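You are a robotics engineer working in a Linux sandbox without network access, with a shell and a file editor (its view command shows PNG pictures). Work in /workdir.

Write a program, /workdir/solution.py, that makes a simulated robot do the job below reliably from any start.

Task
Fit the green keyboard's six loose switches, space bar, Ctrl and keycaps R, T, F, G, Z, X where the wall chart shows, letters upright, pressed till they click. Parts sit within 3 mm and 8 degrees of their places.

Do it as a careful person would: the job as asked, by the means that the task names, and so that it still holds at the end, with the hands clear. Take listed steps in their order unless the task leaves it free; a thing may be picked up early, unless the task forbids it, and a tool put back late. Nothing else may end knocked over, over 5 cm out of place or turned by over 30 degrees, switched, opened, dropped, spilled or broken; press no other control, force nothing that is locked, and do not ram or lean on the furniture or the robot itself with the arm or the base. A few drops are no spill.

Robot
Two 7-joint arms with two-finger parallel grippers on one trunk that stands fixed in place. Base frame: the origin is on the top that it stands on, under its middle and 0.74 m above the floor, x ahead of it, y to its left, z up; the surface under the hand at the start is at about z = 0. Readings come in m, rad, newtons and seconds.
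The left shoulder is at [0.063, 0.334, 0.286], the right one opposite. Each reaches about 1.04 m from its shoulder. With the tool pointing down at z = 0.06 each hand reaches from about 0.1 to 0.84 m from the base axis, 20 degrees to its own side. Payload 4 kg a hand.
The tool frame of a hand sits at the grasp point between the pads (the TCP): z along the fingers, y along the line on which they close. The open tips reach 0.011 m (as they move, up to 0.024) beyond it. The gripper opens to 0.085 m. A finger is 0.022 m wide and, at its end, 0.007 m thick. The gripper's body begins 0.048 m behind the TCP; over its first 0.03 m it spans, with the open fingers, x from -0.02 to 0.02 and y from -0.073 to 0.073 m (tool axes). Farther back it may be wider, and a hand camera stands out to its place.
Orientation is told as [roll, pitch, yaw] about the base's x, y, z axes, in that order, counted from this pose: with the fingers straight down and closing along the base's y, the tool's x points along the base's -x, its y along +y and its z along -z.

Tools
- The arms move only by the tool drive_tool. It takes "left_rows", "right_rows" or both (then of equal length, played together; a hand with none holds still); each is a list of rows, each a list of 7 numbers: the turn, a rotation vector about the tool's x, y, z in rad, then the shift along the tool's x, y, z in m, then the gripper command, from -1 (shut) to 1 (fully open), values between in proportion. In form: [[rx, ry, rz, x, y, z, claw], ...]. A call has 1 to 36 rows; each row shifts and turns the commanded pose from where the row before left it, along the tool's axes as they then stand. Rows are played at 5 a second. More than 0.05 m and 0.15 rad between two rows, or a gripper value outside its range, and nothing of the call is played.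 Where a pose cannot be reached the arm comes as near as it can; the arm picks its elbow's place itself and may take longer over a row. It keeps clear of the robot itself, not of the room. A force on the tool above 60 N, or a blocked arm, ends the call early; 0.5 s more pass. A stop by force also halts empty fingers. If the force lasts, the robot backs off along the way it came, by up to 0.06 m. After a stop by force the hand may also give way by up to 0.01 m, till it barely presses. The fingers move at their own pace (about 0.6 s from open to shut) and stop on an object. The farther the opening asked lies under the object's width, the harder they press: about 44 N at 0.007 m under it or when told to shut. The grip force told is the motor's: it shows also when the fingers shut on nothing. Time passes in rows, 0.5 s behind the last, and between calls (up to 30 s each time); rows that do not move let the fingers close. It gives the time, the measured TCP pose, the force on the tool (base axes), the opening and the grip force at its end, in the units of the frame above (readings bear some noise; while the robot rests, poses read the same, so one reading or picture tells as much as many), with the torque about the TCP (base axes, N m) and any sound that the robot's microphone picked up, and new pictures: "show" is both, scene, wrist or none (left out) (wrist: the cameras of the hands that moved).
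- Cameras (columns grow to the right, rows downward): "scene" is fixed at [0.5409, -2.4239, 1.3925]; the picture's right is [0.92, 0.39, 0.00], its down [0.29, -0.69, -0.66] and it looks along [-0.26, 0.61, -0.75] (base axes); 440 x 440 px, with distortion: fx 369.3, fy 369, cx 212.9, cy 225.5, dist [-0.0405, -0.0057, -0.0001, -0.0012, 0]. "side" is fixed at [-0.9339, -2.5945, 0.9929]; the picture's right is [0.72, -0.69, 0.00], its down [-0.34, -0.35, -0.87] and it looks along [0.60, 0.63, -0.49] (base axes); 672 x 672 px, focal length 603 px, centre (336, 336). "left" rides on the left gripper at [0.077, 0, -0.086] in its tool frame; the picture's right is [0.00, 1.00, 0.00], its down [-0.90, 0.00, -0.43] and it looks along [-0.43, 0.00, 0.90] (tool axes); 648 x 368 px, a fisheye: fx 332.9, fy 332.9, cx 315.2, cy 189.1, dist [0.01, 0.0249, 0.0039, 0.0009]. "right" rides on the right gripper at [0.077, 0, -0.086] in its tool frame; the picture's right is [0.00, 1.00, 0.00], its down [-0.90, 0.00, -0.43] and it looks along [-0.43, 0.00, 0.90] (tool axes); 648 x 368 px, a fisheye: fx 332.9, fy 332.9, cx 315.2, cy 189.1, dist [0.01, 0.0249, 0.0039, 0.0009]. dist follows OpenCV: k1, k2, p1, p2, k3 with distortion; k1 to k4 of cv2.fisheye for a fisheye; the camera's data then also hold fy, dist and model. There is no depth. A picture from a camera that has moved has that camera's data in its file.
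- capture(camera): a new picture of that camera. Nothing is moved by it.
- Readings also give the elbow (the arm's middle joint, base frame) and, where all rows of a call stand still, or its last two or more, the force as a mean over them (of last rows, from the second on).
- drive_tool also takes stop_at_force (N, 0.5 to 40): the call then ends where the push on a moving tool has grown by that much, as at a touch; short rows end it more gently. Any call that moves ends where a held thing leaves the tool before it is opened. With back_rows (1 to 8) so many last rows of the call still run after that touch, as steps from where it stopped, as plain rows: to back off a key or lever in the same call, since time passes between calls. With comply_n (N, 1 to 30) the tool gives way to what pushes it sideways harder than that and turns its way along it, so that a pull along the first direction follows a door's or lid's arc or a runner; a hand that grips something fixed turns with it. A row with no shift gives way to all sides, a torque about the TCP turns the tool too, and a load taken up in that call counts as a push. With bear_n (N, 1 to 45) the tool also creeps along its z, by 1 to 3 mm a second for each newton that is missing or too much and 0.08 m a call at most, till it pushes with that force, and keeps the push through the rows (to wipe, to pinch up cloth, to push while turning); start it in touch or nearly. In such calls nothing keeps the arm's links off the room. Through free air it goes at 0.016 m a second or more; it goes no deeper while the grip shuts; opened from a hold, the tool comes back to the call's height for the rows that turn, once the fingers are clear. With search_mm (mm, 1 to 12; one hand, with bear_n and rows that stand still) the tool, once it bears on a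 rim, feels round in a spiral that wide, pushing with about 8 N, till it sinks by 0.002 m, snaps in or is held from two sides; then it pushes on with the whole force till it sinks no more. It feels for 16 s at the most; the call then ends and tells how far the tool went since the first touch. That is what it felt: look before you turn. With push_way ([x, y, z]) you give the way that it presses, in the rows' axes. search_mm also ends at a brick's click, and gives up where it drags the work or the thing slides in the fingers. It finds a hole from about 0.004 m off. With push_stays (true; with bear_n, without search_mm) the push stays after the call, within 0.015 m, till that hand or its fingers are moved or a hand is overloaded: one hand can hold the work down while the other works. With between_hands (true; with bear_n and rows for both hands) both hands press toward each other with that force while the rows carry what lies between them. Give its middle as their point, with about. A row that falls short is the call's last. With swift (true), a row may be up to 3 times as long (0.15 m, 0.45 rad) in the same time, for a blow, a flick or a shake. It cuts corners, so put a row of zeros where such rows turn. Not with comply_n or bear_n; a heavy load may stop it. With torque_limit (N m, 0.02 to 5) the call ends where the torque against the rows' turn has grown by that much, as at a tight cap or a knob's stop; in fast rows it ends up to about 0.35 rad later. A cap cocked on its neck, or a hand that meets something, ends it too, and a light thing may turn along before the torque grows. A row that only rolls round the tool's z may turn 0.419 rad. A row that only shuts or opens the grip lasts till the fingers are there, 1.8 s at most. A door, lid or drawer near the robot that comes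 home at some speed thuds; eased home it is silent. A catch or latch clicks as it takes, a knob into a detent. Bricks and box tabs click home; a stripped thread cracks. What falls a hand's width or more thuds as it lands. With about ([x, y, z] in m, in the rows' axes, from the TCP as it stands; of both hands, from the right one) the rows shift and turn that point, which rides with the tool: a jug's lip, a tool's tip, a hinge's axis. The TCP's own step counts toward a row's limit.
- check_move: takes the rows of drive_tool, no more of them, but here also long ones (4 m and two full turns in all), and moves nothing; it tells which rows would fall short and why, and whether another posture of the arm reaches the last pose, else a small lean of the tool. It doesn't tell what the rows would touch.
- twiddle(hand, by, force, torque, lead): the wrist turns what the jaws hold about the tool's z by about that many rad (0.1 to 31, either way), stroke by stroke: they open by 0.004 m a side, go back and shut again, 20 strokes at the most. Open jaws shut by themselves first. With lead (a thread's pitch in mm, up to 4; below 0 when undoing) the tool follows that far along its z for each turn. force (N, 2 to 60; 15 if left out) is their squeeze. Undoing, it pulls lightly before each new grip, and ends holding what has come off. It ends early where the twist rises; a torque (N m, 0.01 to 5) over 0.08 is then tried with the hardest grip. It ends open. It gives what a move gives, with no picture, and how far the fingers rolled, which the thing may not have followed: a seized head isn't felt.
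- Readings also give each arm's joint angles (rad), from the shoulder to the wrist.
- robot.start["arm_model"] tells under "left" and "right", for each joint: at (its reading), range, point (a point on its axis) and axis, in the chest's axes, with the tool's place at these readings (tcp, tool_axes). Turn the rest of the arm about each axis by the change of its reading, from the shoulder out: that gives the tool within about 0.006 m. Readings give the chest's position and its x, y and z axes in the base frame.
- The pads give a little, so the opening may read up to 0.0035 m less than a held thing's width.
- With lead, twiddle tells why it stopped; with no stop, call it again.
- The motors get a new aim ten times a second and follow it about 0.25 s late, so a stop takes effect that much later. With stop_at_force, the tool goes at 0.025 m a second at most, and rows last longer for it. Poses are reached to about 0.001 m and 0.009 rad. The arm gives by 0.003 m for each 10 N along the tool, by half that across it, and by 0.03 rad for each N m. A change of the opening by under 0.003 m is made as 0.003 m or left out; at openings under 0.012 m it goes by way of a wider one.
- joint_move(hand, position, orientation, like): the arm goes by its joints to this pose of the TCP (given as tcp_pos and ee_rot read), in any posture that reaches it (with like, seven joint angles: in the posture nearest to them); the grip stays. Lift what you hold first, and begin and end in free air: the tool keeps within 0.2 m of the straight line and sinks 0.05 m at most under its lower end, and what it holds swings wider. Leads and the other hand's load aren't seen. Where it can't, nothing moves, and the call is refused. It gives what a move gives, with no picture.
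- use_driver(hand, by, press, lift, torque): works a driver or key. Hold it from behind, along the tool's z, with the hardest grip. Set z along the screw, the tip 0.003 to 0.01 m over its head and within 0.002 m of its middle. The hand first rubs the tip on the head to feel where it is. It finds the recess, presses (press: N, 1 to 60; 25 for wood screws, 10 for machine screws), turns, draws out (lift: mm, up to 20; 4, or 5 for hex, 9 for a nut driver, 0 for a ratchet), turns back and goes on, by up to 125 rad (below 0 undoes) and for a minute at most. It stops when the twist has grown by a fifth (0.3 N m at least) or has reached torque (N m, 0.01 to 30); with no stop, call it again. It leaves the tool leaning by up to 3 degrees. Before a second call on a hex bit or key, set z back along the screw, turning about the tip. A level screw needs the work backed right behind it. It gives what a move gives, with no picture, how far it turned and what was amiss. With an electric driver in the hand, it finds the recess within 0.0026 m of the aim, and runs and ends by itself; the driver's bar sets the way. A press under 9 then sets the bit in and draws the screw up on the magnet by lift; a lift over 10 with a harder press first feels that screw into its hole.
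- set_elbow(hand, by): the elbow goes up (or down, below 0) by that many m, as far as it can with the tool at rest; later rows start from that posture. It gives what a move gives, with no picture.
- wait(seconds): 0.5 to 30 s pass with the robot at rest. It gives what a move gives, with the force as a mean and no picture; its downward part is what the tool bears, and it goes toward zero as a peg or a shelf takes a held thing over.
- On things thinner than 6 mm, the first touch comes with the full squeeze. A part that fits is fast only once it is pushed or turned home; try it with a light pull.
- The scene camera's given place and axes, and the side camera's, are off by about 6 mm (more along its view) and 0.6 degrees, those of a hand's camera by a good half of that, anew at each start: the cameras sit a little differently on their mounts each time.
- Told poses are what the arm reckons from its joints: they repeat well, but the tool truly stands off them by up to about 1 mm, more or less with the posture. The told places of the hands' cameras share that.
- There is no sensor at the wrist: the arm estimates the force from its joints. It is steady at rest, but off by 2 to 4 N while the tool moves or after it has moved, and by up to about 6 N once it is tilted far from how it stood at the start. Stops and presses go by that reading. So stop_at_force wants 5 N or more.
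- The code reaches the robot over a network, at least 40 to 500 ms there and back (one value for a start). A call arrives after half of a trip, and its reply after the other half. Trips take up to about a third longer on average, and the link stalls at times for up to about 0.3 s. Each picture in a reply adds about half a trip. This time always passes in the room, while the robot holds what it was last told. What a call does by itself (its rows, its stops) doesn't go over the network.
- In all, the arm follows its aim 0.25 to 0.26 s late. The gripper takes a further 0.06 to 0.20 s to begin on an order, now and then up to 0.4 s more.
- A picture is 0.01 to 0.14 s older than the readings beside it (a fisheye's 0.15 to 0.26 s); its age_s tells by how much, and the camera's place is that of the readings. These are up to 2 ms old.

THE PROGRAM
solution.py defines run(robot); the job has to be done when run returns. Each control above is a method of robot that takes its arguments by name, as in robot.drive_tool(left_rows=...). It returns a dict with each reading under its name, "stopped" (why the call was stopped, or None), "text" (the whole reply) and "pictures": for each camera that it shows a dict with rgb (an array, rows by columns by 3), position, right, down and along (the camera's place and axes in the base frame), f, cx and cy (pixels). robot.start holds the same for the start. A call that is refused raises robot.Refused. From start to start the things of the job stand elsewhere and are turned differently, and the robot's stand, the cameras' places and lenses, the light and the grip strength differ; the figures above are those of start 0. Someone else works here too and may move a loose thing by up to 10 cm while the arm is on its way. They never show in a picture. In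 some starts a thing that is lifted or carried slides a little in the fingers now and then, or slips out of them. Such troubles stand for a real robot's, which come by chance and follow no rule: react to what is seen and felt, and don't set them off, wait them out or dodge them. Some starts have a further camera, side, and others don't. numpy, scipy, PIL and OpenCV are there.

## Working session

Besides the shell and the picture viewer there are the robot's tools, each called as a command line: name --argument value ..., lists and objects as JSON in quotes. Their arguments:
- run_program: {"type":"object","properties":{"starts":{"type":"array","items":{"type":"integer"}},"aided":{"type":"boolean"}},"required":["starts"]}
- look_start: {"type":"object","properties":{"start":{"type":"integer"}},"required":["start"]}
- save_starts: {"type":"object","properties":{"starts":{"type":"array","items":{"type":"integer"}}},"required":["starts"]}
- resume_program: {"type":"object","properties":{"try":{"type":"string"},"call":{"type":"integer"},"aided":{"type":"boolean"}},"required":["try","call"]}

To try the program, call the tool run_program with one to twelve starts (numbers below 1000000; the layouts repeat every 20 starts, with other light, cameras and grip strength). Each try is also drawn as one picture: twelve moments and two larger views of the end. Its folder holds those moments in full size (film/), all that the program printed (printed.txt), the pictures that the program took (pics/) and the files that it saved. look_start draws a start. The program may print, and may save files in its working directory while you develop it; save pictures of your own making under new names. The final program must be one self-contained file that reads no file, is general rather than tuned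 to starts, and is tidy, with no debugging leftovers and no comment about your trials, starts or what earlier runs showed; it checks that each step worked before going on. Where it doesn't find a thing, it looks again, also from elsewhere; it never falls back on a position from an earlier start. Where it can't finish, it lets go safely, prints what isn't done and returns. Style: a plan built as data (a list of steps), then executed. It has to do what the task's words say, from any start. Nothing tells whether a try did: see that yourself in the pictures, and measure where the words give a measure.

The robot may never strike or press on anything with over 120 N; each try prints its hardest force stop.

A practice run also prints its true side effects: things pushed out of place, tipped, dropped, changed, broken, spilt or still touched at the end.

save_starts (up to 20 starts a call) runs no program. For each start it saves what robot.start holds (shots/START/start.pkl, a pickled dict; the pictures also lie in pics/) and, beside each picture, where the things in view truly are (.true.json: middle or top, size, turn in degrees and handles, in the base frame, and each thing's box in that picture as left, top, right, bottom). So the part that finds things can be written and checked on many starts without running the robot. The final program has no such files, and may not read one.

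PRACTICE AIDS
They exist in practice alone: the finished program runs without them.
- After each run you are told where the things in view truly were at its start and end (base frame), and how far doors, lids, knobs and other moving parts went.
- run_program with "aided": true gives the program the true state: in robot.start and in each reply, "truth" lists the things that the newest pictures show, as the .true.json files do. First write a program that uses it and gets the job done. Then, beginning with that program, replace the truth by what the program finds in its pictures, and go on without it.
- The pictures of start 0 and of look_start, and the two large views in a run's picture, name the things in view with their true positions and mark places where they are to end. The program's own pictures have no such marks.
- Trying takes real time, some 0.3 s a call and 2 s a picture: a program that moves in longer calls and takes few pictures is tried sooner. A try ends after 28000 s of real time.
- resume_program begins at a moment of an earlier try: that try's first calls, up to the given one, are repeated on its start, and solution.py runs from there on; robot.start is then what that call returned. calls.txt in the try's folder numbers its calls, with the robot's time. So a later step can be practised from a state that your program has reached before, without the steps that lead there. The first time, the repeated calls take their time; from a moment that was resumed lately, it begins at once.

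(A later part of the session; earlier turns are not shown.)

```bash
cd /workdir && cat t6.py; for r in runs/025_*; do echo $r; grep -E ' (drag|pick) R' $r/log.txt | cut -c1-150; done; for r in runs/028_*; do echo $r; grep -E ' (drag|pick) R' $r/log.txt | head -6| cut -c1-150; done
```

```text
exec(open('/workdir/dev.py').read())
import time
V,kb=cal('025_start100'); job=Job.__new__(Job); job.keyboard=kb; job.tints=table_tints(V[1:5]); job.trays=[]; job.loose=[]
job.note_parts(V[1:5])
for n,kind,key in ((76,'R','R'),):
    pass
for run in ('025_start100','025_start103','025_start107'):
    V,kb=cal(run); job.keyboard=kb; job.tints=table_tints(V[1:5]); job.trays=[]; job.note_parts(V[1:5]); allp=list(job.loose)
    for part in allp:
        if part.kind in('Space','Ctrl'): continue
        v=min((v for v in V[1:5] if v.shows(part.top)),key=lambda v:apart(v.place,part.top))
        if not job.tray_at(part.top): job.note_tray(v,part.top)
    for part in allp:
        if part.kind in('Space','Ctrl'): continue
        job.errand=Errand(part.kind,part.kind if part.kind in LETTERS else '0'); tr=job.tray_at(part.top)
        boxes=[b for o in allp if o is not part and apart(o.top,part.top)<0.06 for b in part_box(o)]+tray_boxes(tr)
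        part=replace(part,top=at_height(part.top,TRAY_FLOOR+SHAPES[part.kind].height))
        if part.kind in COLOURS: part.yaw=tr.yaw+wrap(part.yaw-tr.yaw,np.pi/2)
        t=time.time(); g=plan_grasp(part,job.grasp_yaws(part),boxes); s=f"{part.kind} {mm((part.top-tr.top)@spin(tr.yaw),0)[:2]} {np.degrees(part.yaw-tr.yaw):.0f} direct q{np.degrees(g.turn[0]-part.yaw):.0f} c{mm(g.clearance(boxes))} {mm((g.tip-part.top)@spin(g.turn[0]),0)}"
        if g.clearance(boxes)<ENOUGH_ROOM:
            a,b=plan_drag(part,job.grasp_yaws(part),boxes,tr.yaw); s+=f" DRAG {np.degrees(a.turn-[part.yaw,0,0]).round()} off {mm((a.tip-part.top)@spin(a.turn[0]),0)} c{mm([a.clearance(boxes),b.clearance(boxes)])} way {mm(b.top-a.top,0)} {time.time()-t:.1f}s"
        print(s)
runs/025_start100
#79  pick R seen-shift [ 0.   0.  -0.2] turn [-90.   0.   0.] clear [-0.2  1.3]
#82  pick R seen-shift [-0.2 -0.1 -0.3] turn [0. 0. 4.] clear [1.3 1.5]
runs/025_start101
#76  pick R seen-shift [ 0.4 -0.1 -0.5] turn [-90.   0.   0.] clear [0.1 1.4]
runs/025_start102
#70  pick R seen-shift [-0.2 -0.1 -0.2] turn [-90.   0.   0.] clear [-0.1  1.2]
runs/025_start103
#68  pick R seen-shift [-0.1 -0.6 -0.5] turn [-90.   0.   0.] clear [0.5 1.8]
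runs/025_start104
#68  pick R seen-shift [ 0.2 -0.3 -0.3] turn [-90.   0.   0.] clear [-0.4  1.1]
runs/025_start105
#69  pick R seen-shift [ 0.3  0.2 -0.4] turn [-90.   0.   0.] clear [0.2 1.5]
runs/025_start106
#67  pick R seen-shift [ 0.3 -0.3 -0.6] turn [-90.   0.   0.] clear [-0.   1.3]
#70  pick R seen-shift [-0.  -0.3 -0.4] turn [0. 0. 4.] clear [1.3 1.8]
runs/025_start107
#71  pick R seen-shift [-0.1 -0.  -0.2] turn [-90.   0.   0.] clear [-0.2  1.1]
#74  pick R seen-shift [-0.2  0.1  0.1] turn [0. 0. 0.] clear [0.5 2.1]
#77  pick R seen-shift [ 0.6  0.2 -0.1] turn [0. 0. 0.] clear [0.4 2.1]
#83  pick R seen-shift [ 0.   0.3 -0.3] turn [-90.   0.  -4.] clear [1.5 0.7]
runs/025_start108
#69  pick R seen-shift [-0.  -0.  -1.2] turn [-90.   0.   0.] clear [0.3 1.6]
#72  pick R seen-shift [-0.1 -0.5 -1.1] turn [-0.  0.  4.] clear [1.3 2.1]
runs/025_start109
#65  pick R seen-shift [-0.3 -0.3 -0. ] turn [-90.   0.   0.] clear [0.  1.3]
#68  pick R seen-shift [-0.1 -0.1 -0. ] turn [-0.  0.  4.] clear [1.3 2.1]
runs/025_start110
#64  pick R seen-shift [ 0.1 -0.6 -0.8] turn [-90.   0.   0.] clear [-0.2  1.1]
runs/025_start111
#68  pick R seen-shift [-0.2 -0.2 -0.2] turn [-90.   0.   0.] clear [-0.3  1. ]
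#71  pick R seen-shift [ 0.2 -0.1 -0.1] turn [-0.  0.  4.] clear [1.1 2.1]
runs/028_start143
#11  drag R turn [-90.   0.  -4.] clear [-0.9  1.3  2.3] [ 2.8 -7.  -2.4] [ 6. -0.  0.]
#13  pick R turn -90.0 clear 1.1 [ 0.4 -5.  -4.2]
#23  pick R turn -0.0 clear 5.3 [ 0.   0.  -4.2]
runs/028_start144
#11  drag R turn [-90.   0.  -4.] clear [-1.   0.6  1.5] [ 3.  -6.9 -2.4] [6.  0.2 0. ]
#13  drag R turn [-90.   0.   0.] clear [-1.3  0.5  0.5] [ 0.   0.  -1.8] [-4.  -0.1  0. ]
#15  drag R turn [-0.  0.  0.] clear [-0.9  0.4  2.5] [-2.5 -0.2 -1.8] [ 0.4 -8.   0. ]
#17  drag R turn [-90.   0.  -4.] clear [0.7 1.3 1.5] [-0.1 -0.  -2.4] [4.  0.2 0. ]
#19  pick R turn 0.0 clear 2.1 [ 0.   0.  -4.2]
#36  pick R turn -180.0 clear 6.1 [ 0.   0.  -4.2]
runs/028_start145
#11  drag R turn [-90.   0.  -4.] clear [-0.9  1.   1.7] [ 2.9 -6.9 -2.4] [6.  0.1 0. ]
#13  drag R turn [0. 0. 0.] clear [ 0.3 -0.1  2.2] [-9.9 -1.2 -1.8] [ 0.1 -8.   0. ]
#15  drag R turn [0. 0. 4.] clear [0.8 1.5 1.1] [-0.   0.1 -2.4] [ 0. -4.  0.]
#17  pick R turn -180.0 clear 1.3 [ 2.5  0.1 -4.2]
runs/028_start146
#11  drag R turn [-90.   0.  -4.] clear [-0.9  0.9  1.6] [ 2.6 -7.  -2.4] [ 6.  -0.2  0. ]
#13  drag R turn [0. 0. 0.] clear [-0.9  0.2  2.4] [-10.   -0.6  -1.8] [-0.3 -8.   0. ]
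#15  drag R turn [-0.  0.  4.] clear [0.  1.5 1. ] [-0.   0.1 -2.4] [-0.1 -4.   0. ]
#17  pick R turn -180.0 clear 0.9 [ 5.  -0.1 -4.2]
#30  pick R turn -90.0 clear 6.1 [ 0.   0.  -4.2]
runs/028_start152
#11  drag R turn [-90.   0.  -4.] clear [-1.   0.8  1.5] [ 3.8 -9.3 -2.4] [6. 0. 0.]
#13  drag R turn [-90.   0.   0.] clear [-0.1  0.5  0.5] [ 0.   0.  -1.8] [-4. -0.  0.]
#15  drag R turn [-90.   0.  -4.] clear [-2.   1.3  1.1] [-0.1 -0.  -2.4] [6.  0.1 0. ]
#17  pick R turn -90.0 clear 1.5 [ 0.   0.  -4.2]
#27  drag R turn [-0.  0.  0.] clear [-0.9  0.5  2.9] [ 5.  -0.2 -1.8] [ 0.1 -8.   0. ]
#29  pick R turn -0.0 clear 2.1 [ 0.   0.  -4.2]
runs/028_start153
#11  drag R turn [-90.   0.  -4.] clear [-0.9  1.   1.8] [ 3.6 -6.6 -2.4] [6.  0.8 0. ]
#13  drag R turn [0. 0. 0.] clear [ 0.1 -0.2  2.1] [-9.7 -2.6 -1.8] [ 1.  -7.9  0. ]
#15  pick R turn -90.0 clear 1.3 [ 1.2 -4.9 -4.2]
#49  pick R turn -0.0 clear 6.1 [ 0.   0.  -4.2]
runs/028_start154
#11  drag R turn [-90.   0.  -4.] clear [-1.4  1.1  1.3] [ 3.5 -9.4 -2.4] [ 8.  -0.2  0. ]
#13  drag R turn [-90.   0.   0.] clear [0.  0.5 0.5] [ 0.   0.  -1.8] [-6.   0.1  0. ]
#15  drag R turn [-90.   0.  -4.] clear [-0.9  1.3  1.9] [-0.1 -0.  -2.4] [ 4. -0.  0.]
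#17  pick R turn -90.0 clear 1.3 [ 0.   0.  -4.2]
#27  drag R turn [-90.   0.  -4.] clear [-2.9  1.5  1. ] [ 0.   5.  -2.4] [ 4. -0.  0.]
#29  pick R turn -90.0 clear 1.1 [-0.   5.  -4.2]
runs/028_start155
#11  drag R turn [-90.   0.  -4.] clear [-1.   0.7  1.5] [ 2.3 -7.1 -2.4] [ 6.  -0.4  0. ]
#13  drag R turn [-90.   0.   0.] clear [0.2 0.5 0.5] [ 0.   0.  -1.8] [-4.   0.3  0. ]
#15  drag R turn [-90.   0.  -4.] clear [-1.3  1.3  1.8] [-0.1 -0.  -2.4] [ 4.  -0.2  0. ]
#17  drag R turn [-90.   0.   0.] clear [-1.3  1.   0.5] [ -0.1 -10.   -1.8] [-4.   0.2  0. ]
#19  drag R turn [-90.   0.  -4.] clear [-1.4  1.3  1.5] [-0.1  0.  -2.4] [ 4.  -0.2  0. ]
#21  drag R turn [-90.   0.   0.] clear [-1.   0.5  0.5] [ 0.   0.  -1.8] [-4.   0.2  0. ]
runs/028_start156
#11  drag R turn [-90.   0.  -4.] clear [-0.9  0.9  1.7] [ 2.8 -7.  -2.4] [ 6. -0.  0.]
#13  drag R turn [-90.   0.   0.] clear [-0.2  0.5  0.5] [ 0.   0.  -1.8] [-4.  0.  0.]
#15  drag R turn [-90.   0.  -4.] clear [-0.9  1.3  1.2] [-0.1 -0.  -2.4] [6. 0. 0.]
#17  pick R turn -90.0 clear 1.7 [ 0.   0.  -4.2]
#31  pick R turn 0.0 clear 6.1 [ 0.   0.  -4.2]
runs/028_start157
#11  drag R turn [-90.   0.  -0.] clear [-1.   0.4  1. ] [ 4.  -9.2 -1.8] [8.  0.2 0. ]
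#13  drag R turn [0. 0. 4.] clear [-0.1  0.7  2.1] [-9.7 -2.3 -2.4] [ 0.2 -8.   0. ]
#15  pick R turn 0.0 clear 1.2 [-2.5 -0.5 -4.2]
#29  pick R turn -180.0 clear 6.1 [ 0.   0.  -4.2]
runs/028_start158
#11  drag R turn [-90.   0.  -4.] clear [-1.1  1.1  1.4] [ 4.6 -8.9 -2.4] [8.  0.8 0. ]
runs/028_start159
#11  drag R turn [-90.   0.  -4.] clear [-1.   0.7  1.5] [ 2.3 -7.2 -2.4] [ 6.  -0.5  0. ]
#13  pick R turn -90.0 clear 1.0 [ 0.1 -5.  -4.2]
#23  drag R turn [-0.  0. -0.] clear [-0.4  2.1  2.4] [-7.5 -0.3 -1.8] [-0.2  4.   0. ]
#25  drag R turn [0. 0. 0.] clear [-0.5  2.   1.8] [-7.5 -0.6 -1.8] [ 0.3 -6.   0. ]
#27  drag R turn [-180.    0.    0.] clear [-0.6  1.8  2.7] [-7.5 -0.5 -1.8] [-0.2  4.   0. ]
#29  drag R turn [0. 0. 0.] clear [-0.5  1.9  1.8] [-7.5 -0.6 -1.8] [ 0.3 -6.   0. ]
```

```bash
cd /workdir && grep -n "^def \|^class \|^    def \|^[A-Z_, ]* = " src/b_keyboard.py; cat dev.py; cat chk.py | head -30
```

```text
5:def brightness(rgb):
9:def redness(rgb):
13:def contrast(values, seen, size, limit):
20:def mosaic(views, points, slant=1.3):
32:def find_edges(view, points, normals, reach, feature):
47:def outline(half_length, half_width, per_side):
58:def rigid_step(arms, normals, offsets, scale):
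69:PITCH = 19.05 * MM
70:LAYOUT = ("Esc 1 2 3 4 5 6 7 8 9 0 - = Back:2 Home",
77:def key_places():
89:KEYS = key_places()
90:SOCKET_HALF = 6.64 * MM
91:HOUSING_HALF = 6.45 * MM
92:RIM_INNER = np.array([2, 7.5]) * PITCH + 10.3 * MM
93:RIM_OUTER = RIM_INNER + 5.9 * MM
95:PLATE, RIM, HOUSING, STEM, CAP_TOP = 13.9 * MM, 5.9 * MM, 5.6 * MM, 9.2 * MM, 19.0 * MM
98:class Keyboard:
101:    def __init__(self):
106:    def to_base(self, points):
109:    def to_own(self, points):
112:    def key(self, name, height=0.0):
115:    def covers(self, point, margin=0.0):
118:    def bare_stems(self):
121:    def patterns(self, step):
136:    def match(self, views, middle, reach, yaws, step=1.25 * MM):
162:    def socket_edges(self, view, reach):
174:    def stem_offsets(self, view, reach):
192:    def refine(self, view, marks, reaches=(4 * MM, 2 * MM, 1.2 * MM)):
208:def calibrate(views, keyboard, mount_error):
213:    def measure(view, reach):
220:    def misfit(x):
import sys,glob,json,cv2,numpy as np,importlib
np.set_printoptions(precision=2,suppress=True,linewidth=160)
for f in sorted(glob.glob('/workdir/src/[a-h]_*.py')): exec(compile(open(f).read(),f,'exec'))
exec(open("/workdir/src/exlib.py").read())
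def note(*a): print(*a)
def load(f):
    j=json.load(open(f.replace('.png','.json'))); j['rgb']=cv2.imread(f)[...,::-1].copy(); return j
def pics(run): return [f for f in sorted(glob.glob(f'/workdir/runs/{run}/pics/*_right.png'),key=lambda f:int(f.split('/')[-1].split('_')[0])) if '/000_' not in f]
def views(run,err=np.zeros(6)): return [View(load(f),err) for f in pics(run)]
def save(img,f='/workdir/v/a.png'): cv2.imwrite(f,np.clip(img,0,255).astype(np.uint8)[...,::-1] if img.ndim==3 else np.clip(img,0,255).astype(np.uint8))
def gam(im,g=0.7): return 255*(np.maximum(im,0)/np.percentile(im,99.5))**g
def grid(ims,cols):
    ims=[np.dstack([i]*3) if i.ndim==2 else i for i in ims]
    h=max(i.shape[0] for i in ims)+2; w=max(i.shape[1] for i in ims)+2; W=np.zeros((h*-(-len(ims)//cols),w*cols,3),np.float32)
    for k,i in enumerate(ims): W[k//cols*h:k//cols*h+i.shape[0],k%cols*w:k%cols*w+i.shape[1]]=i
    return W
def truth(layout):
    T={}
    for f in glob.glob(f'/workdir/shots/{layout%20}/pics/*.true.json'):
        for t in json.load(open(f))['things']: T[(t['name'],tuple(t['centre']))]=t
    return list(T.values())
def cal(run):
    V=views(run); kb=Keyboard()
    x=np.load(f'/workdir/runs/{run}/cal.npy'); kb.centre,kb.yaw=x[6:9],x[9]
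    return [v.correct(x[:6]) for v in V],kb
def inhand(v,half=0.016,step=0.0001): return v.sample(patch(v.tip+0.003*UP,v.yaw,half,half,step))
def one(run,n):
    x=np.load(f'/workdir/runs/{run}/cal.npy'); return View(load(pics(run)[n]),x[:6])
import ast,builtins,sys,re
src=open('solution.py').read(); tree=ast.parse(src)
import solution,symtable
def walk(t):
    for s in t.get_symbols():
        if s.is_global() and s.is_referenced() and not hasattr(solution,s.get_name()) and not hasattr(builtins,s.get_name()): print('undefined',s.get_name(),t.get_name())
        if t.get_type()==symtable.SymbolTableType.FUNCTION and s.is_local() and s.is_assigned() and not s.is_referenced() and s.get_name() not in '_' and not any(s.get_name() in [x.get_name() for x in c.get_symbols()] for c in t.get_children()): print('unused',s.get_name(),t.get_name())
    for c in t.get_children(): walk(c)
walk(symtable.symtable(src,'s','exec'))
defined=set(re.findall(r'def (\w+)',src))|{n.attr for n in ast.walk(tree) if isinstance(n,ast.Attribute) and isinstance(n.ctx,ast.Store)}|set(re.findall(r'^    (\w+)(?::| =)',src,re.M))
for n in ast.walk(tree):
    if isinstance(n,ast.Attribute) and n.attr not in defined:
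        b=n.value; name=b.id if isinstance(b,ast.Name) else b.attr if isinstance(b,ast.Attribute) else None
        if name in('self','arm','keyboard','errand','job','hold','part','grasp','view','guess','step','Job','entry'): print('attr?',name,n.attr,n.lineno)
for name in re.findall(r'^\s*(?:def|class) (\w+)',src,re.M)+re.findall(r'^([A-Z_]+) =',src,re.M):
    if len(re.findall(r'\b'+name+r'\b',src))<2 and not name.startswith('__') and name!='run': print('never used',name)
print([i+1 for i,l in enumerate(src.splitlines()) if len(l)>120][:9],len(src.splitlines()))
```

```bash
cd /workdir && for s in 100 106 107 108 111; do echo $s; awk '/== R R 0/,/== T T 0/' runs/025_start$s/log.txt | grep -v 'kb\|hold\|seen R' | cut -c1-170 | head -12; done; awk '/== R R 0/,/RESULT/' runs/028_start158/log.txt | head -30 | cut -c1-170; grep -n "def take" -A48 src_ctx6/f_job.py
```

```text
100
#75 == R R 0 632.9
#79  pick R seen-shift [ 0.   0.  -0.2] turn [-90.   0.   0.] clear [-0.2  1.3]
#79   in [ 0.5  0.3 -0.2] 0.0
#79   in2 [ 1.4  0.7 -1.6] 4.6 17.1
#79 TROUBLE something is in the fingers' way [390.8 216.5  10.8] 
#79 == R R 1 673.6
#80  astray [390.4 220.2  13.6] ('R', 0.94, [389.6, 220.9, 13.6]) []
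#82  pick R seen-shift [-0.2 -0.1 -0.3] turn [0. 0. 4.] clear [1.3 1.5]
#82   in [ 0.2  0.  -0.1] -0.4
#82   in2 [-0.1  0.5  0.4] -1.3 16.8
#82   shut [-0.2  0.6  0.3] 16.1 17.8
#83   set [-0.2 -0.2 -0.4] -1.3
106
#63 == R R 0 702.0
#67  pick R seen-shift [ 0.3 -0.3 -0.6] turn [-90.   0.   0.] clear [-0.   1.3]
#67   in [ 0.5 -0.1 -0.4] 6.6
#67   in2 [ 1.2  0.9 -2. ] 7.9 17.2
#67 TROUBLE something is in the fingers' way [389.  142.   10.8] 
#67 == R R 1 746.7
#68  astray [388.2 145.9  13.6] ('R', 0.92, [386.8, 147.5, 13.6]) []
#70  pick R seen-shift [-0.  -0.3 -0.4] turn [0. 0. 4.] clear [1.3 1.8]
#70   in [ 0.3 -0.6  0.3] 1.9
#70   in2 [ 0.3 -0.2  0.3] 1.4 17.2
#70   shut [ 0.2 -0.1  0.2] 16.0 17.7
#71   set [-0.2 -0.1 -0.4] 1.8
107
#67 == R R 0 649.2
#71  pick R seen-shift [-0.1 -0.  -0.2] turn [-90.   0.   0.] clear [-0.2  1.1]
#71   in [-0.7  0.3 -0.4] 7.9
#71   in2 [ 0.3  0.  -1.7] 8.6 17.5
#71 TROUBLE something is in the fingers' way [332.7 181.7  10.9] 
#71 == R R 1 688.7
#72  astray [332.7 186.4  13.6] ('R', 0.92, [332.1, 185.5, 13.6]) []
#74  pick R seen-shift [-0.2  0.1  0.1] turn [0. 0. 0.] clear [0.5 2.1]
#74   in [-0.7 -0.2 -0.3] 5.9
#74   in2 [-1.2  0.1 -2.3] 9.4 17.3
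#74 TROUBLE something is in the fingers' way [332.9 177.4  11.8] 
#74 == R R 2 727.0
108
#65 == R R 0 651.6
#69  pick R seen-shift [-0.  -0.  -1.2] turn [-90.   0.   0.] clear [0.3 1.6]
#69   in [ 0.6  0.9 -0.3] 5.4
#69   in2 [ 1.3  1.2 -2.1] 5.6 17.1
#69 TROUBLE something is in the fingers' way [345.4 250.2  10.3] 
#69 == R R 1 693.2
#70  astray [344.1 253.9  13.6] ('R', 0.93, [343.4, 254.9, 13.6]) []
#72  pick R seen-shift [-0.1 -0.5 -1.1] turn [-0.  0.  4.] clear [1.3 2.1]
#72   in [-0.1 -0.2  0.4] -0.7
#72   in2 [-0.4  0.2  0.7] 0.3 17.1
#72   shut [-0.4  0.2  0.6] 16.0 18.5
#73   set [ 0.1 -0.2 -0.1] -0.1
111
#64 == R R 0 614.3
#68  pick R seen-shift [-0.2 -0.2 -0.2] turn [-90.   0.   0.] clear [-0.3  1. ]
#68   in [-0.2 -0.3 -0.4] 4.2
#68   in2 [-0.1  0.6 -2. ] 4.0 17.3
#68 TROUBLE something is in the fingers' way [345.3 255.   11.2] 
#68 == R R 1 655.5
#69  astray [345.2 260.2  13.6] ('R', 0.92, [345.0, 262.2, 13.6]) []
#71  pick R seen-shift [ 0.2 -0.1 -0.1] turn [-0.  0.  4.] clear [1.1 2.1]
#71   in [-0.1 -0.2 -0.2] 0.0
#71   in2 [ 0.2  0.3 -0. ] 1.0 17.3
#71   shut [ 0.6 -0.1 -0.2] 16.0 17.4
#72   set [ 0.6 -0.1 -0.7] 1.5
#10 == R R 0 45.2
#11  seen R ('R', 0.94)
#11  drag R turn [-90.   0.  -4.] clear [-1.1  1.1  1.4] [ 4.6 -8.9 -2.4] [8.  0.8 0. ]
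#12   in [ 0.1  0.  -0.4] [-0.8  0.5 -0.1] 1.2
#13  seen R ('R', 0.94)
#13  tray [405.6 213.1  14.8] [  2.9 -28.9   0. ] -3.04
#14  seen R ('R', 0.94)
#14  salvage [388.3 277.3  13.6] 0.29 [8.2 8.2] [389.1 274.5  15.2] [('lette', [389.0, 277.0, 9.0], -75.0, 0), ('lette', [416.0, 277.0, 9.0], -83.0, 0)]
#14 TROUBLE the fingers cannot get down the sides of the fallen part [434.  244.4  49.4] 
#14 == R R 1 112.3
#18  lumps [388. 277.  14.] [([390.0, 278.0, 15.0], 0.38)] [('lette', [389.0, 277.0, 9.0], 0), ('space', [303.0, -205.0, 5.0], 0), ('contr', [223.0, -22.0, 5.0], 0)]
#19   upright? [389.8 278.1  13.6] ('R', 0.94) [('lette', [389.0, 277.0, 9.0], -75.0, 0), ('lette', [416.0, 277.0, 9.0], -83.0, 0)]
#20  seen R ('R', 0.93)
#20  salvage [388.2 277.1  13.6] 0.29 [8.2 8.2] [389.1 274.2  15.2] [('lette', [389.0, 277.0, 9.0], -75.0, 0), ('lette', [416.0, 277.0, 9.0], -83.0, 0)]
#20 TROUBLE the fingers cannot get down the sides of the fallen part [434.4 246.1  49.1] 
#20 == R R 2 129.4
#24  lumps [388. 277.  14.] [([391.0, 278.0, 14.0], 0.26)] [('lette', [389.0, 277.0, 9.0], 0), ('space', [303.0, -205.0, 5.0], 0), ('contr', [223.0, -22.0, 5.0], 0)]
#29  lumps [268. 277.  14.] [([391.0, 278.0, 14.0], 0.26)] [('lette', [389.0, 277.0, 9.0], 0), ('space', [303.0, -205.0, 5.0], 0), ('contr', [223.0, -22.0, 5.0], 0)]
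#36  lumps [388. 107.  14.] [([391.0, 278.0, 14.0], 0.26), ([362.0, 122.0, 18.0], 0.21)] [('lette', [389.0, 277.0, 9.0], 0), ('space', [303.0, -205.0, 5.0], 0), ('contr',
#37   upright? [390.7 277.6  13.6] ('R', 0.94) [('lette', [389.0, 277.0, 9.0], -75.0, 0), ('lette', [416.0, 277.0, 9.0], -83.0, 0)]
#38  seen R ('R', 0.93)
#38  salvage [388.2 277.4  13.6] 0.29 [8.2 8.2] [389.1 274.6  15.2] [('lette', [389.0, 277.0, 9.0], -75.0, 0), ('lette', [416.0, 277.0, 9.0], -83.0, 0)]
#38 TROUBLE the fingers cannot get down the sides of the fallen part [435.8 245.7  49.4] 
#38 == R R 3 177.1
#42  lumps [388. 277.  14.] [] [('lette', [389.0, 277.0, 9.0], 0), ('space', [303.0, -205.0, 5.0], 0), ('contr', [223.0, -22.0, 5.0], 0)]
#47  lumps [268. 277.  14.] [([328.0, 210.0, 25.0], 0.26)] [('lette', [389.0, 277.0, 9.0], 0), ('space', [303.0, -205.0, 5.0], 0), ('contr', [223.0, -22.0, 5.0], 0)]
#54  lumps [388. 107.  14.] [([328.0, 210.0, 25.0], 0.26), ([367.0, 124.0, 16.0], 0.22), ([424.0, 90.0, 27.0], 0.24)] [('lette', [389.0, 277.0, 9.0], 0), ('space', [303.0
#55  salvage [327.7 210.4  25.5] 3.14 [ 6.  10.7] [327.7 210.4  20.8] []
#57   grab [-0.1  0.1 -0.6] [-180.    0.    0.] 37.3 4.3 False
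#57 TROUBLE the jaws closed on nothing [327.6 210.6  20.2] 
262:    def take_over(self, part):
263-        """From here on the part may be moved."""
264-        self.loose = [other for other in self.loose if other is not part]
265-        self.errand.place = part.top
266-
267-    def close_on(self, poses):
268-        """Go in through the poses of a grasp and squeeze; checks that the part is between the jaws."""
269-        arm, entry, grasp = self.arm, poses[0], poses[-1]
270-        start = entry.tip - (entry.top[2] - entry.tip[2] + 3 * MM) * attitude(*entry.turn)[:, 2]
271-        arm.move(start + 2 * MM * UP, rest=0)
272-        arm.set_jaws(entry.opening)
273-        arm.move(start + 2 * MM * UP, entry.turn, rest=2)
274-        arm.settle(start)
275-        clear = arm.lower_to(entry.tip)
276-        note('  in', mm(arm.axes.T @ (arm.tip - entry.tip)), arm.read("contact_force")[2])  # dbg
277-        if not clear:
278-            raise Trouble("something is in the fingers' way")
279-        if arm.tip[2] > entry.tip[2] + 0.15 * MM:
280-            arm.ease()
281-            note('  eased', mm(arm.axes.T @ (arm.tip - entry.tip)), arm.read("contact_force")[2])  # dbg
282-        arm.jaws(entry.opening - 3 * MM, 2)
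283-        if grasp is not entry:
284-            self.draw_clear(entry, grasp)
285-        arm.jaws(grasp.width - 3 * MM, 3)
286-        note('  shut', mm(arm.axes.T @ (arm.tip - grasp.tip)), mm(arm.opening), arm.read("grip_force"))  # dbg
287-        if abs(arm.opening - grasp.width) > 1.5 * MM or not arm.grips():
288-            raise Trouble("the jaws did not close on the part")
289-        self.taken_at, self.errand.lifted = grasp, True
290-        self.errand.left.append(grasp.top)
291-
292-    def draw_clear(self, entry, grasp):
293-        """Slide a caged part away from a wall, and let the fingers down its sides."""
294-        arm = self.arm
295-        over = at_height(grasp.tip, max(arm.aim[2] - arm.trim[2], entry.tip[2]))
296-        arm.move(over, [grasp.turn[0], *entry.turn[1:]], step=MM, rest=0)
297-        self.errand.place = grasp.top
298-        for _ in range(2):
299-            arm.move(over, grasp.turn, rest=0)
300-            reached = arm.lower_to(grasp.tip)
301-            note('  in2', mm(arm.axes.T @ (arm.tip - grasp.tip)), arm.read("contact_force")[2], mm(arm.opening))  # dbg
302-            if reached:
303-                return
304-            arm.move(over, rest=0)
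305-            arm.jaws(grasp.opening)          # the part may be wedged between the jaws
306-        raise Trouble("something is in the fingers' way")
307-
308-    # ------------------------------------------------------------ moving parts about on the table
309-
310-    def grab(self, grasp, height=SAFE_HEIGHT):
```

```bash
cd /workdir && ls -t *.py | head -12; grep -l "1.35" *.py; sed -n 18,31p src/b_keyboard.py; cat seq.py; ls -la v/*.pkl
```

```text
ev4.py
ev3.py
ev2.py
ev.py
mkset.py
sc.py
rolls2.py
rolls.py
look1.py
seq.py
solution.py
t6.py
rolls2.py


def mosaic(views, points, slant=1.3):
    """Colours at the points, each from the nearest view that sees it steeply enough."""
    rgb = np.zeros(points.shape, np.float32)
    best = np.full(points.shape[:-1], slant)
    for view in views:
        rays = points - view.place
        steep = np.hypot(rays[..., 0], rays[..., 1]) / -rays[..., 2]
        better = (steep < best) & view.shows(points)
        rgb[better], best[better] = view.sample(points)[better], steep[better]
    return rgb, best < slant


import sys,glob,re
for r in sorted(glob.glob(f'runs/{sys.argv[1]}_*')):
    out=[];cur=None
    for l in open(r+'/log.txt'):
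        n=l.split()[0]
        if ' == ' in l:
            p=l.split(); 
            if p[4]=='0': out.append(f"\n {r[-3:]} {p[2]}/{p[3]}:")
            else: out.append(f"|t{p[4]}")
        elif 'DROPPED' in l: out.append('DROP')
        elif ' salvage ' in l:
            m=re.search(r'salvage \[\s*(\S+)\s+(\S+)\s+([\d.]+)\s*\].*\] (\[.*\])$',l.strip())
            top=[float(x) for x in m.groups()[:3]]; t=eval(m.group(4))
            t=sorted(t,key=lambda e:(e[1][0]-top[0])**2+(e[1][1]-top[1])**2)
            d=t and round(((t[0][1][0]-top[0])**2+(t[0][1][1]-top[1])**2)**.5)
            out.append(f"S{n}(z{top[2]:.0f} "+(f"{t[0][0][:3]} d{d} z{t[0][1][2]:.0f} {t[0][3]}°" if t else 'none')+")")
        elif 'upright?' in l:
            m=re.search(r'upright\? \[(.*?)\] (None|\(.*?\)) (\[.*\])$',l.strip()); top=[float(x) for x in m.group(1).split()]; t=eval(m.group(3))
            t=sorted(t,key=lambda e:(e[1][0]-top[0])**2+(e[1][1]-top[1])**2)
            out.append((f"{t[0][3]}" if t else '?')+('' if m.group(2)=='None' else '='+m.group(2).replace("'","").replace(' ','')))
        elif 'TROUBLE' in l and 'dropped' not in l:
            k=[w for w,s in (('LEFT','held thing'),('NOTHING','on nothing'),('NOROOM','cannot get down'),('NOSTAND','stand upright'),('NOCLOSE','did not close'),('MISSING','no loose')) if s in l]
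            out.append(k[0] if k else 'T:'+l.split('TROUBLE')[1][:30].strip())
        elif ' tray ' in l: out.append('TRAY')
        elif 'RESULT' in l: out.append('FAILED' if 'FAILED' in l else 'ok')
    print(' '.join(out),end='')
-rw-r--r-- 1 agent agent  77304937 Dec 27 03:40 v/C.pkl
-rw-r--r-- 1 agent agent  38324203 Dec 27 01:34 v/clouds.pkl
-rw-r--r-- 1 agent agent 118935998 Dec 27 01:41 v/clouds2.pkl
-rw-r--r-- 1 agent agent   3134717 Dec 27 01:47 v/hulls.pkl
-rw-r--r-- 1 agent agent      7345 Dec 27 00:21 v/letters.pkl
-rw-r--r-- 1 agent agent    128128 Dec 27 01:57 v/lumps.pkl
-rw-r--r-- 1 agent agent  69120141 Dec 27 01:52 v/marks.pkl
-rw-r--r-- 1 agent agent      4139 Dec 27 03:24 v/rolls.pkl
-rw-r--r-- 1 agent agent  44618024 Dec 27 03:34 v/set_028_0.pkl
-rw-r--r-- 1 agent agent  42877542 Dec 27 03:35 v/set_028_1.pkl
```

```bash
cd /workdir && cat rolls2.py; head -30 rolls.py; cat ev3.py | head -24; python rolls2.py | tail -70 | cut -c1-120
```

```text
exec(open('/workdir/dev.py').read())
import pickle
S=pickle.load(open('v/rolls.pkl','rb')); TI={}
for run,n,mid,yaw,pale,tyaw,tilt in S:
    if run not in TI: TI[run]=table_tints([one(run,k) for k in (1,2,3,4)])
    view=one(run,n); tints=TI[run]
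    if not view.shows(mid): continue
    points = patch(at_height(mid, 6 * MM), 0, 65 * MM, 65 * MM, 0.5 * MM)
    rgb, seen = mosaic([view], points)
    rgb = cv2.GaussianBlur(rgb, (0, 0), 1.5)
    dark = brightness(rgb) < np.median(brightness(rgb[seen])) - 0.8
    odd = seen & (~is_table(rgb, tints) | dark & (blueness(rgb) > tints[0]))
    odd = cv2.morphologyEx(np.uint8(odd), cv2.MORPH_CLOSE, np.ones((7, 7), np.uint8))
    odd = cv2.morphologyEx(odd, cv2.MORPH_OPEN, np.ones((5, 5), np.uint8))
    inside = (odd > 0) & (np.linalg.norm(points[..., :2] - mid[:2], axis=-1) < 0.018)
    pale = paleness(rgb[inside]); way = (pale - pale.mean()) @ points[inside]/pale.sum()
    print(run[-3:],n,tilt,mm(np.linalg.norm(way),2), round(float(np.mean(pale>1.35*np.median(pale))),2))
exec(open('/workdir/dev.py').read())
import re,pickle
S=[]
for r in sorted(glob.glob('runs/028_*')):
    L=open(r+'/log.txt').read().splitlines(); kind=None
    for i,l in enumerate(L):
        if ' == ' in l: kind=l.split()[2]
        if '  lump [' in l and kind in COLOURS:
            n=int(l.split()[0][1:]); m=re.search(r'lump \[(.*?)\] (\S+) (\S+) (\S+)',l); mid=np.array(m.group(1).split(),float)*MM
            u=[x for x in L[i:i+3] if 'upright?' in x][0]; t=eval(re.search(r'(\[\(.*\)\]|\[\])$',u).group(1))
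            t=[e for e in t if 'key' not in e[0] and apart(np.array(e[1])*MM,mid)<0.008]
            if t and t[0][3]>0: S.append((r[5:],n,mid,float(m.group(2)),float(m.group(4)),t[0][2],t[0][3]))
pickle.dump(S,open('v/rolls.pkl','wb'))
ims=[]
for run,n,mid,yaw,pale,tyaw,tilt in S:
    v=one(run,n); P=patch(at_height(mid,0.008),0,0.02,0.02,0.00025); im=gam(v.sample(P),0.6).clip(0,255).astype(np.uint8).copy()
    for a,c in ((pale,(0,255,0)),):
        cv2.line(im,(int(80-60*np.sin(a)),int(80-60*np.cos(a))),(int(80-78*np.sin(a)),int(80-78*np.cos(a))),c,2)
    cv2.putText(im,f'{run[-3:]}:{n} {tilt} y{tyaw:.0f}',(2,12),0,0.4,(0,0,255),1); ims.append(im)
save(grid(ims,9)); print(len(ims))
exec(open('/workdir/dev.py').read())
import pickle
C=pickle.load(open('v/C.pkl','rb')); ims=[]
for a in sys.argv[1:]:
    c=[c for c in C if f"{c['run'][-3:]}:{c['pic']}"==a][0]; P0=at_height(c['middle'],0)+[0.085,0.11,0]
    im=cv2.resize(c['img'],None,fx=2,fy=2); odd=cv2.resize(np.uint8((c['odd']>0.22)&(c['G']==0)),None,fx=2,fy=2,interpolation=0)>0
    im[odd]=im[odd]*0.5+[0,120,0]
    for p,g in zip(c['cloud'],c['g']):
        r,k=np.int32((P0-p)[:2]*2000)
        if 0<=r<im.shape[0] and 0<=k<im.shape[1]: im[r,k]=(255,0,0) if p[2]<g+0.02 else (0,100,255)
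    for t in c['near']: r,k=np.int32((P0-np.array(t[1])*MM)[:2]*2000); cv2.circle(im,(int(k),int(r)),26,(255,255,0),1)
    cv2.putText(im,a,(4,14),0,0.5,(255,255,255),1); ims.append(im)
save(grid(ims,3))
143 85 141 0.48 0.0
143 86 141 1.35 0.17
143 87 141 0.11 0.06
143 88 141 0.06 0.02
143 89 106 1.01 0.35
144 53 180 0.16 0.03
144 54 106 1.31 0.33
152 161 141 0.14 0.02
152 162 141 1.0 0.14
152 163 141 0.15 0.08
152 164 180 0.32 0.02
152 165 141 1.0 0.12
152 166 141 0.11 0.09
152 167 141 0.12 0.08
152 168 141 0.07 0.08
152 193 106 1.1 0.34
153 65 141 0.3 0.0
153 99 141 0.08 0.05
153 100 106 1.29 0.34
153 101 106 1.03 0.28
155 139 180 0.26 0.04
155 140 141 1.03 0.14
155 141 141 0.12 0.07
155 142 106 1.53 0.27
156 47 141 0.77 0.0
156 48 141 0.96 0.14
156 49 141 0.07 0.06
156 50 106 1.06 0.33
156 133 141 1.51 0.17
157 45 106 1.08 0.33
157 210 180 0.29 0.02
157 211 106 1.27 0.34
159 94 141 1.3 0.15
159 95 141 0.18 0.01
159 96 141 1.34 0.14
159 97 141 1.19 0.14
159 98 141 0.13 0.02
```

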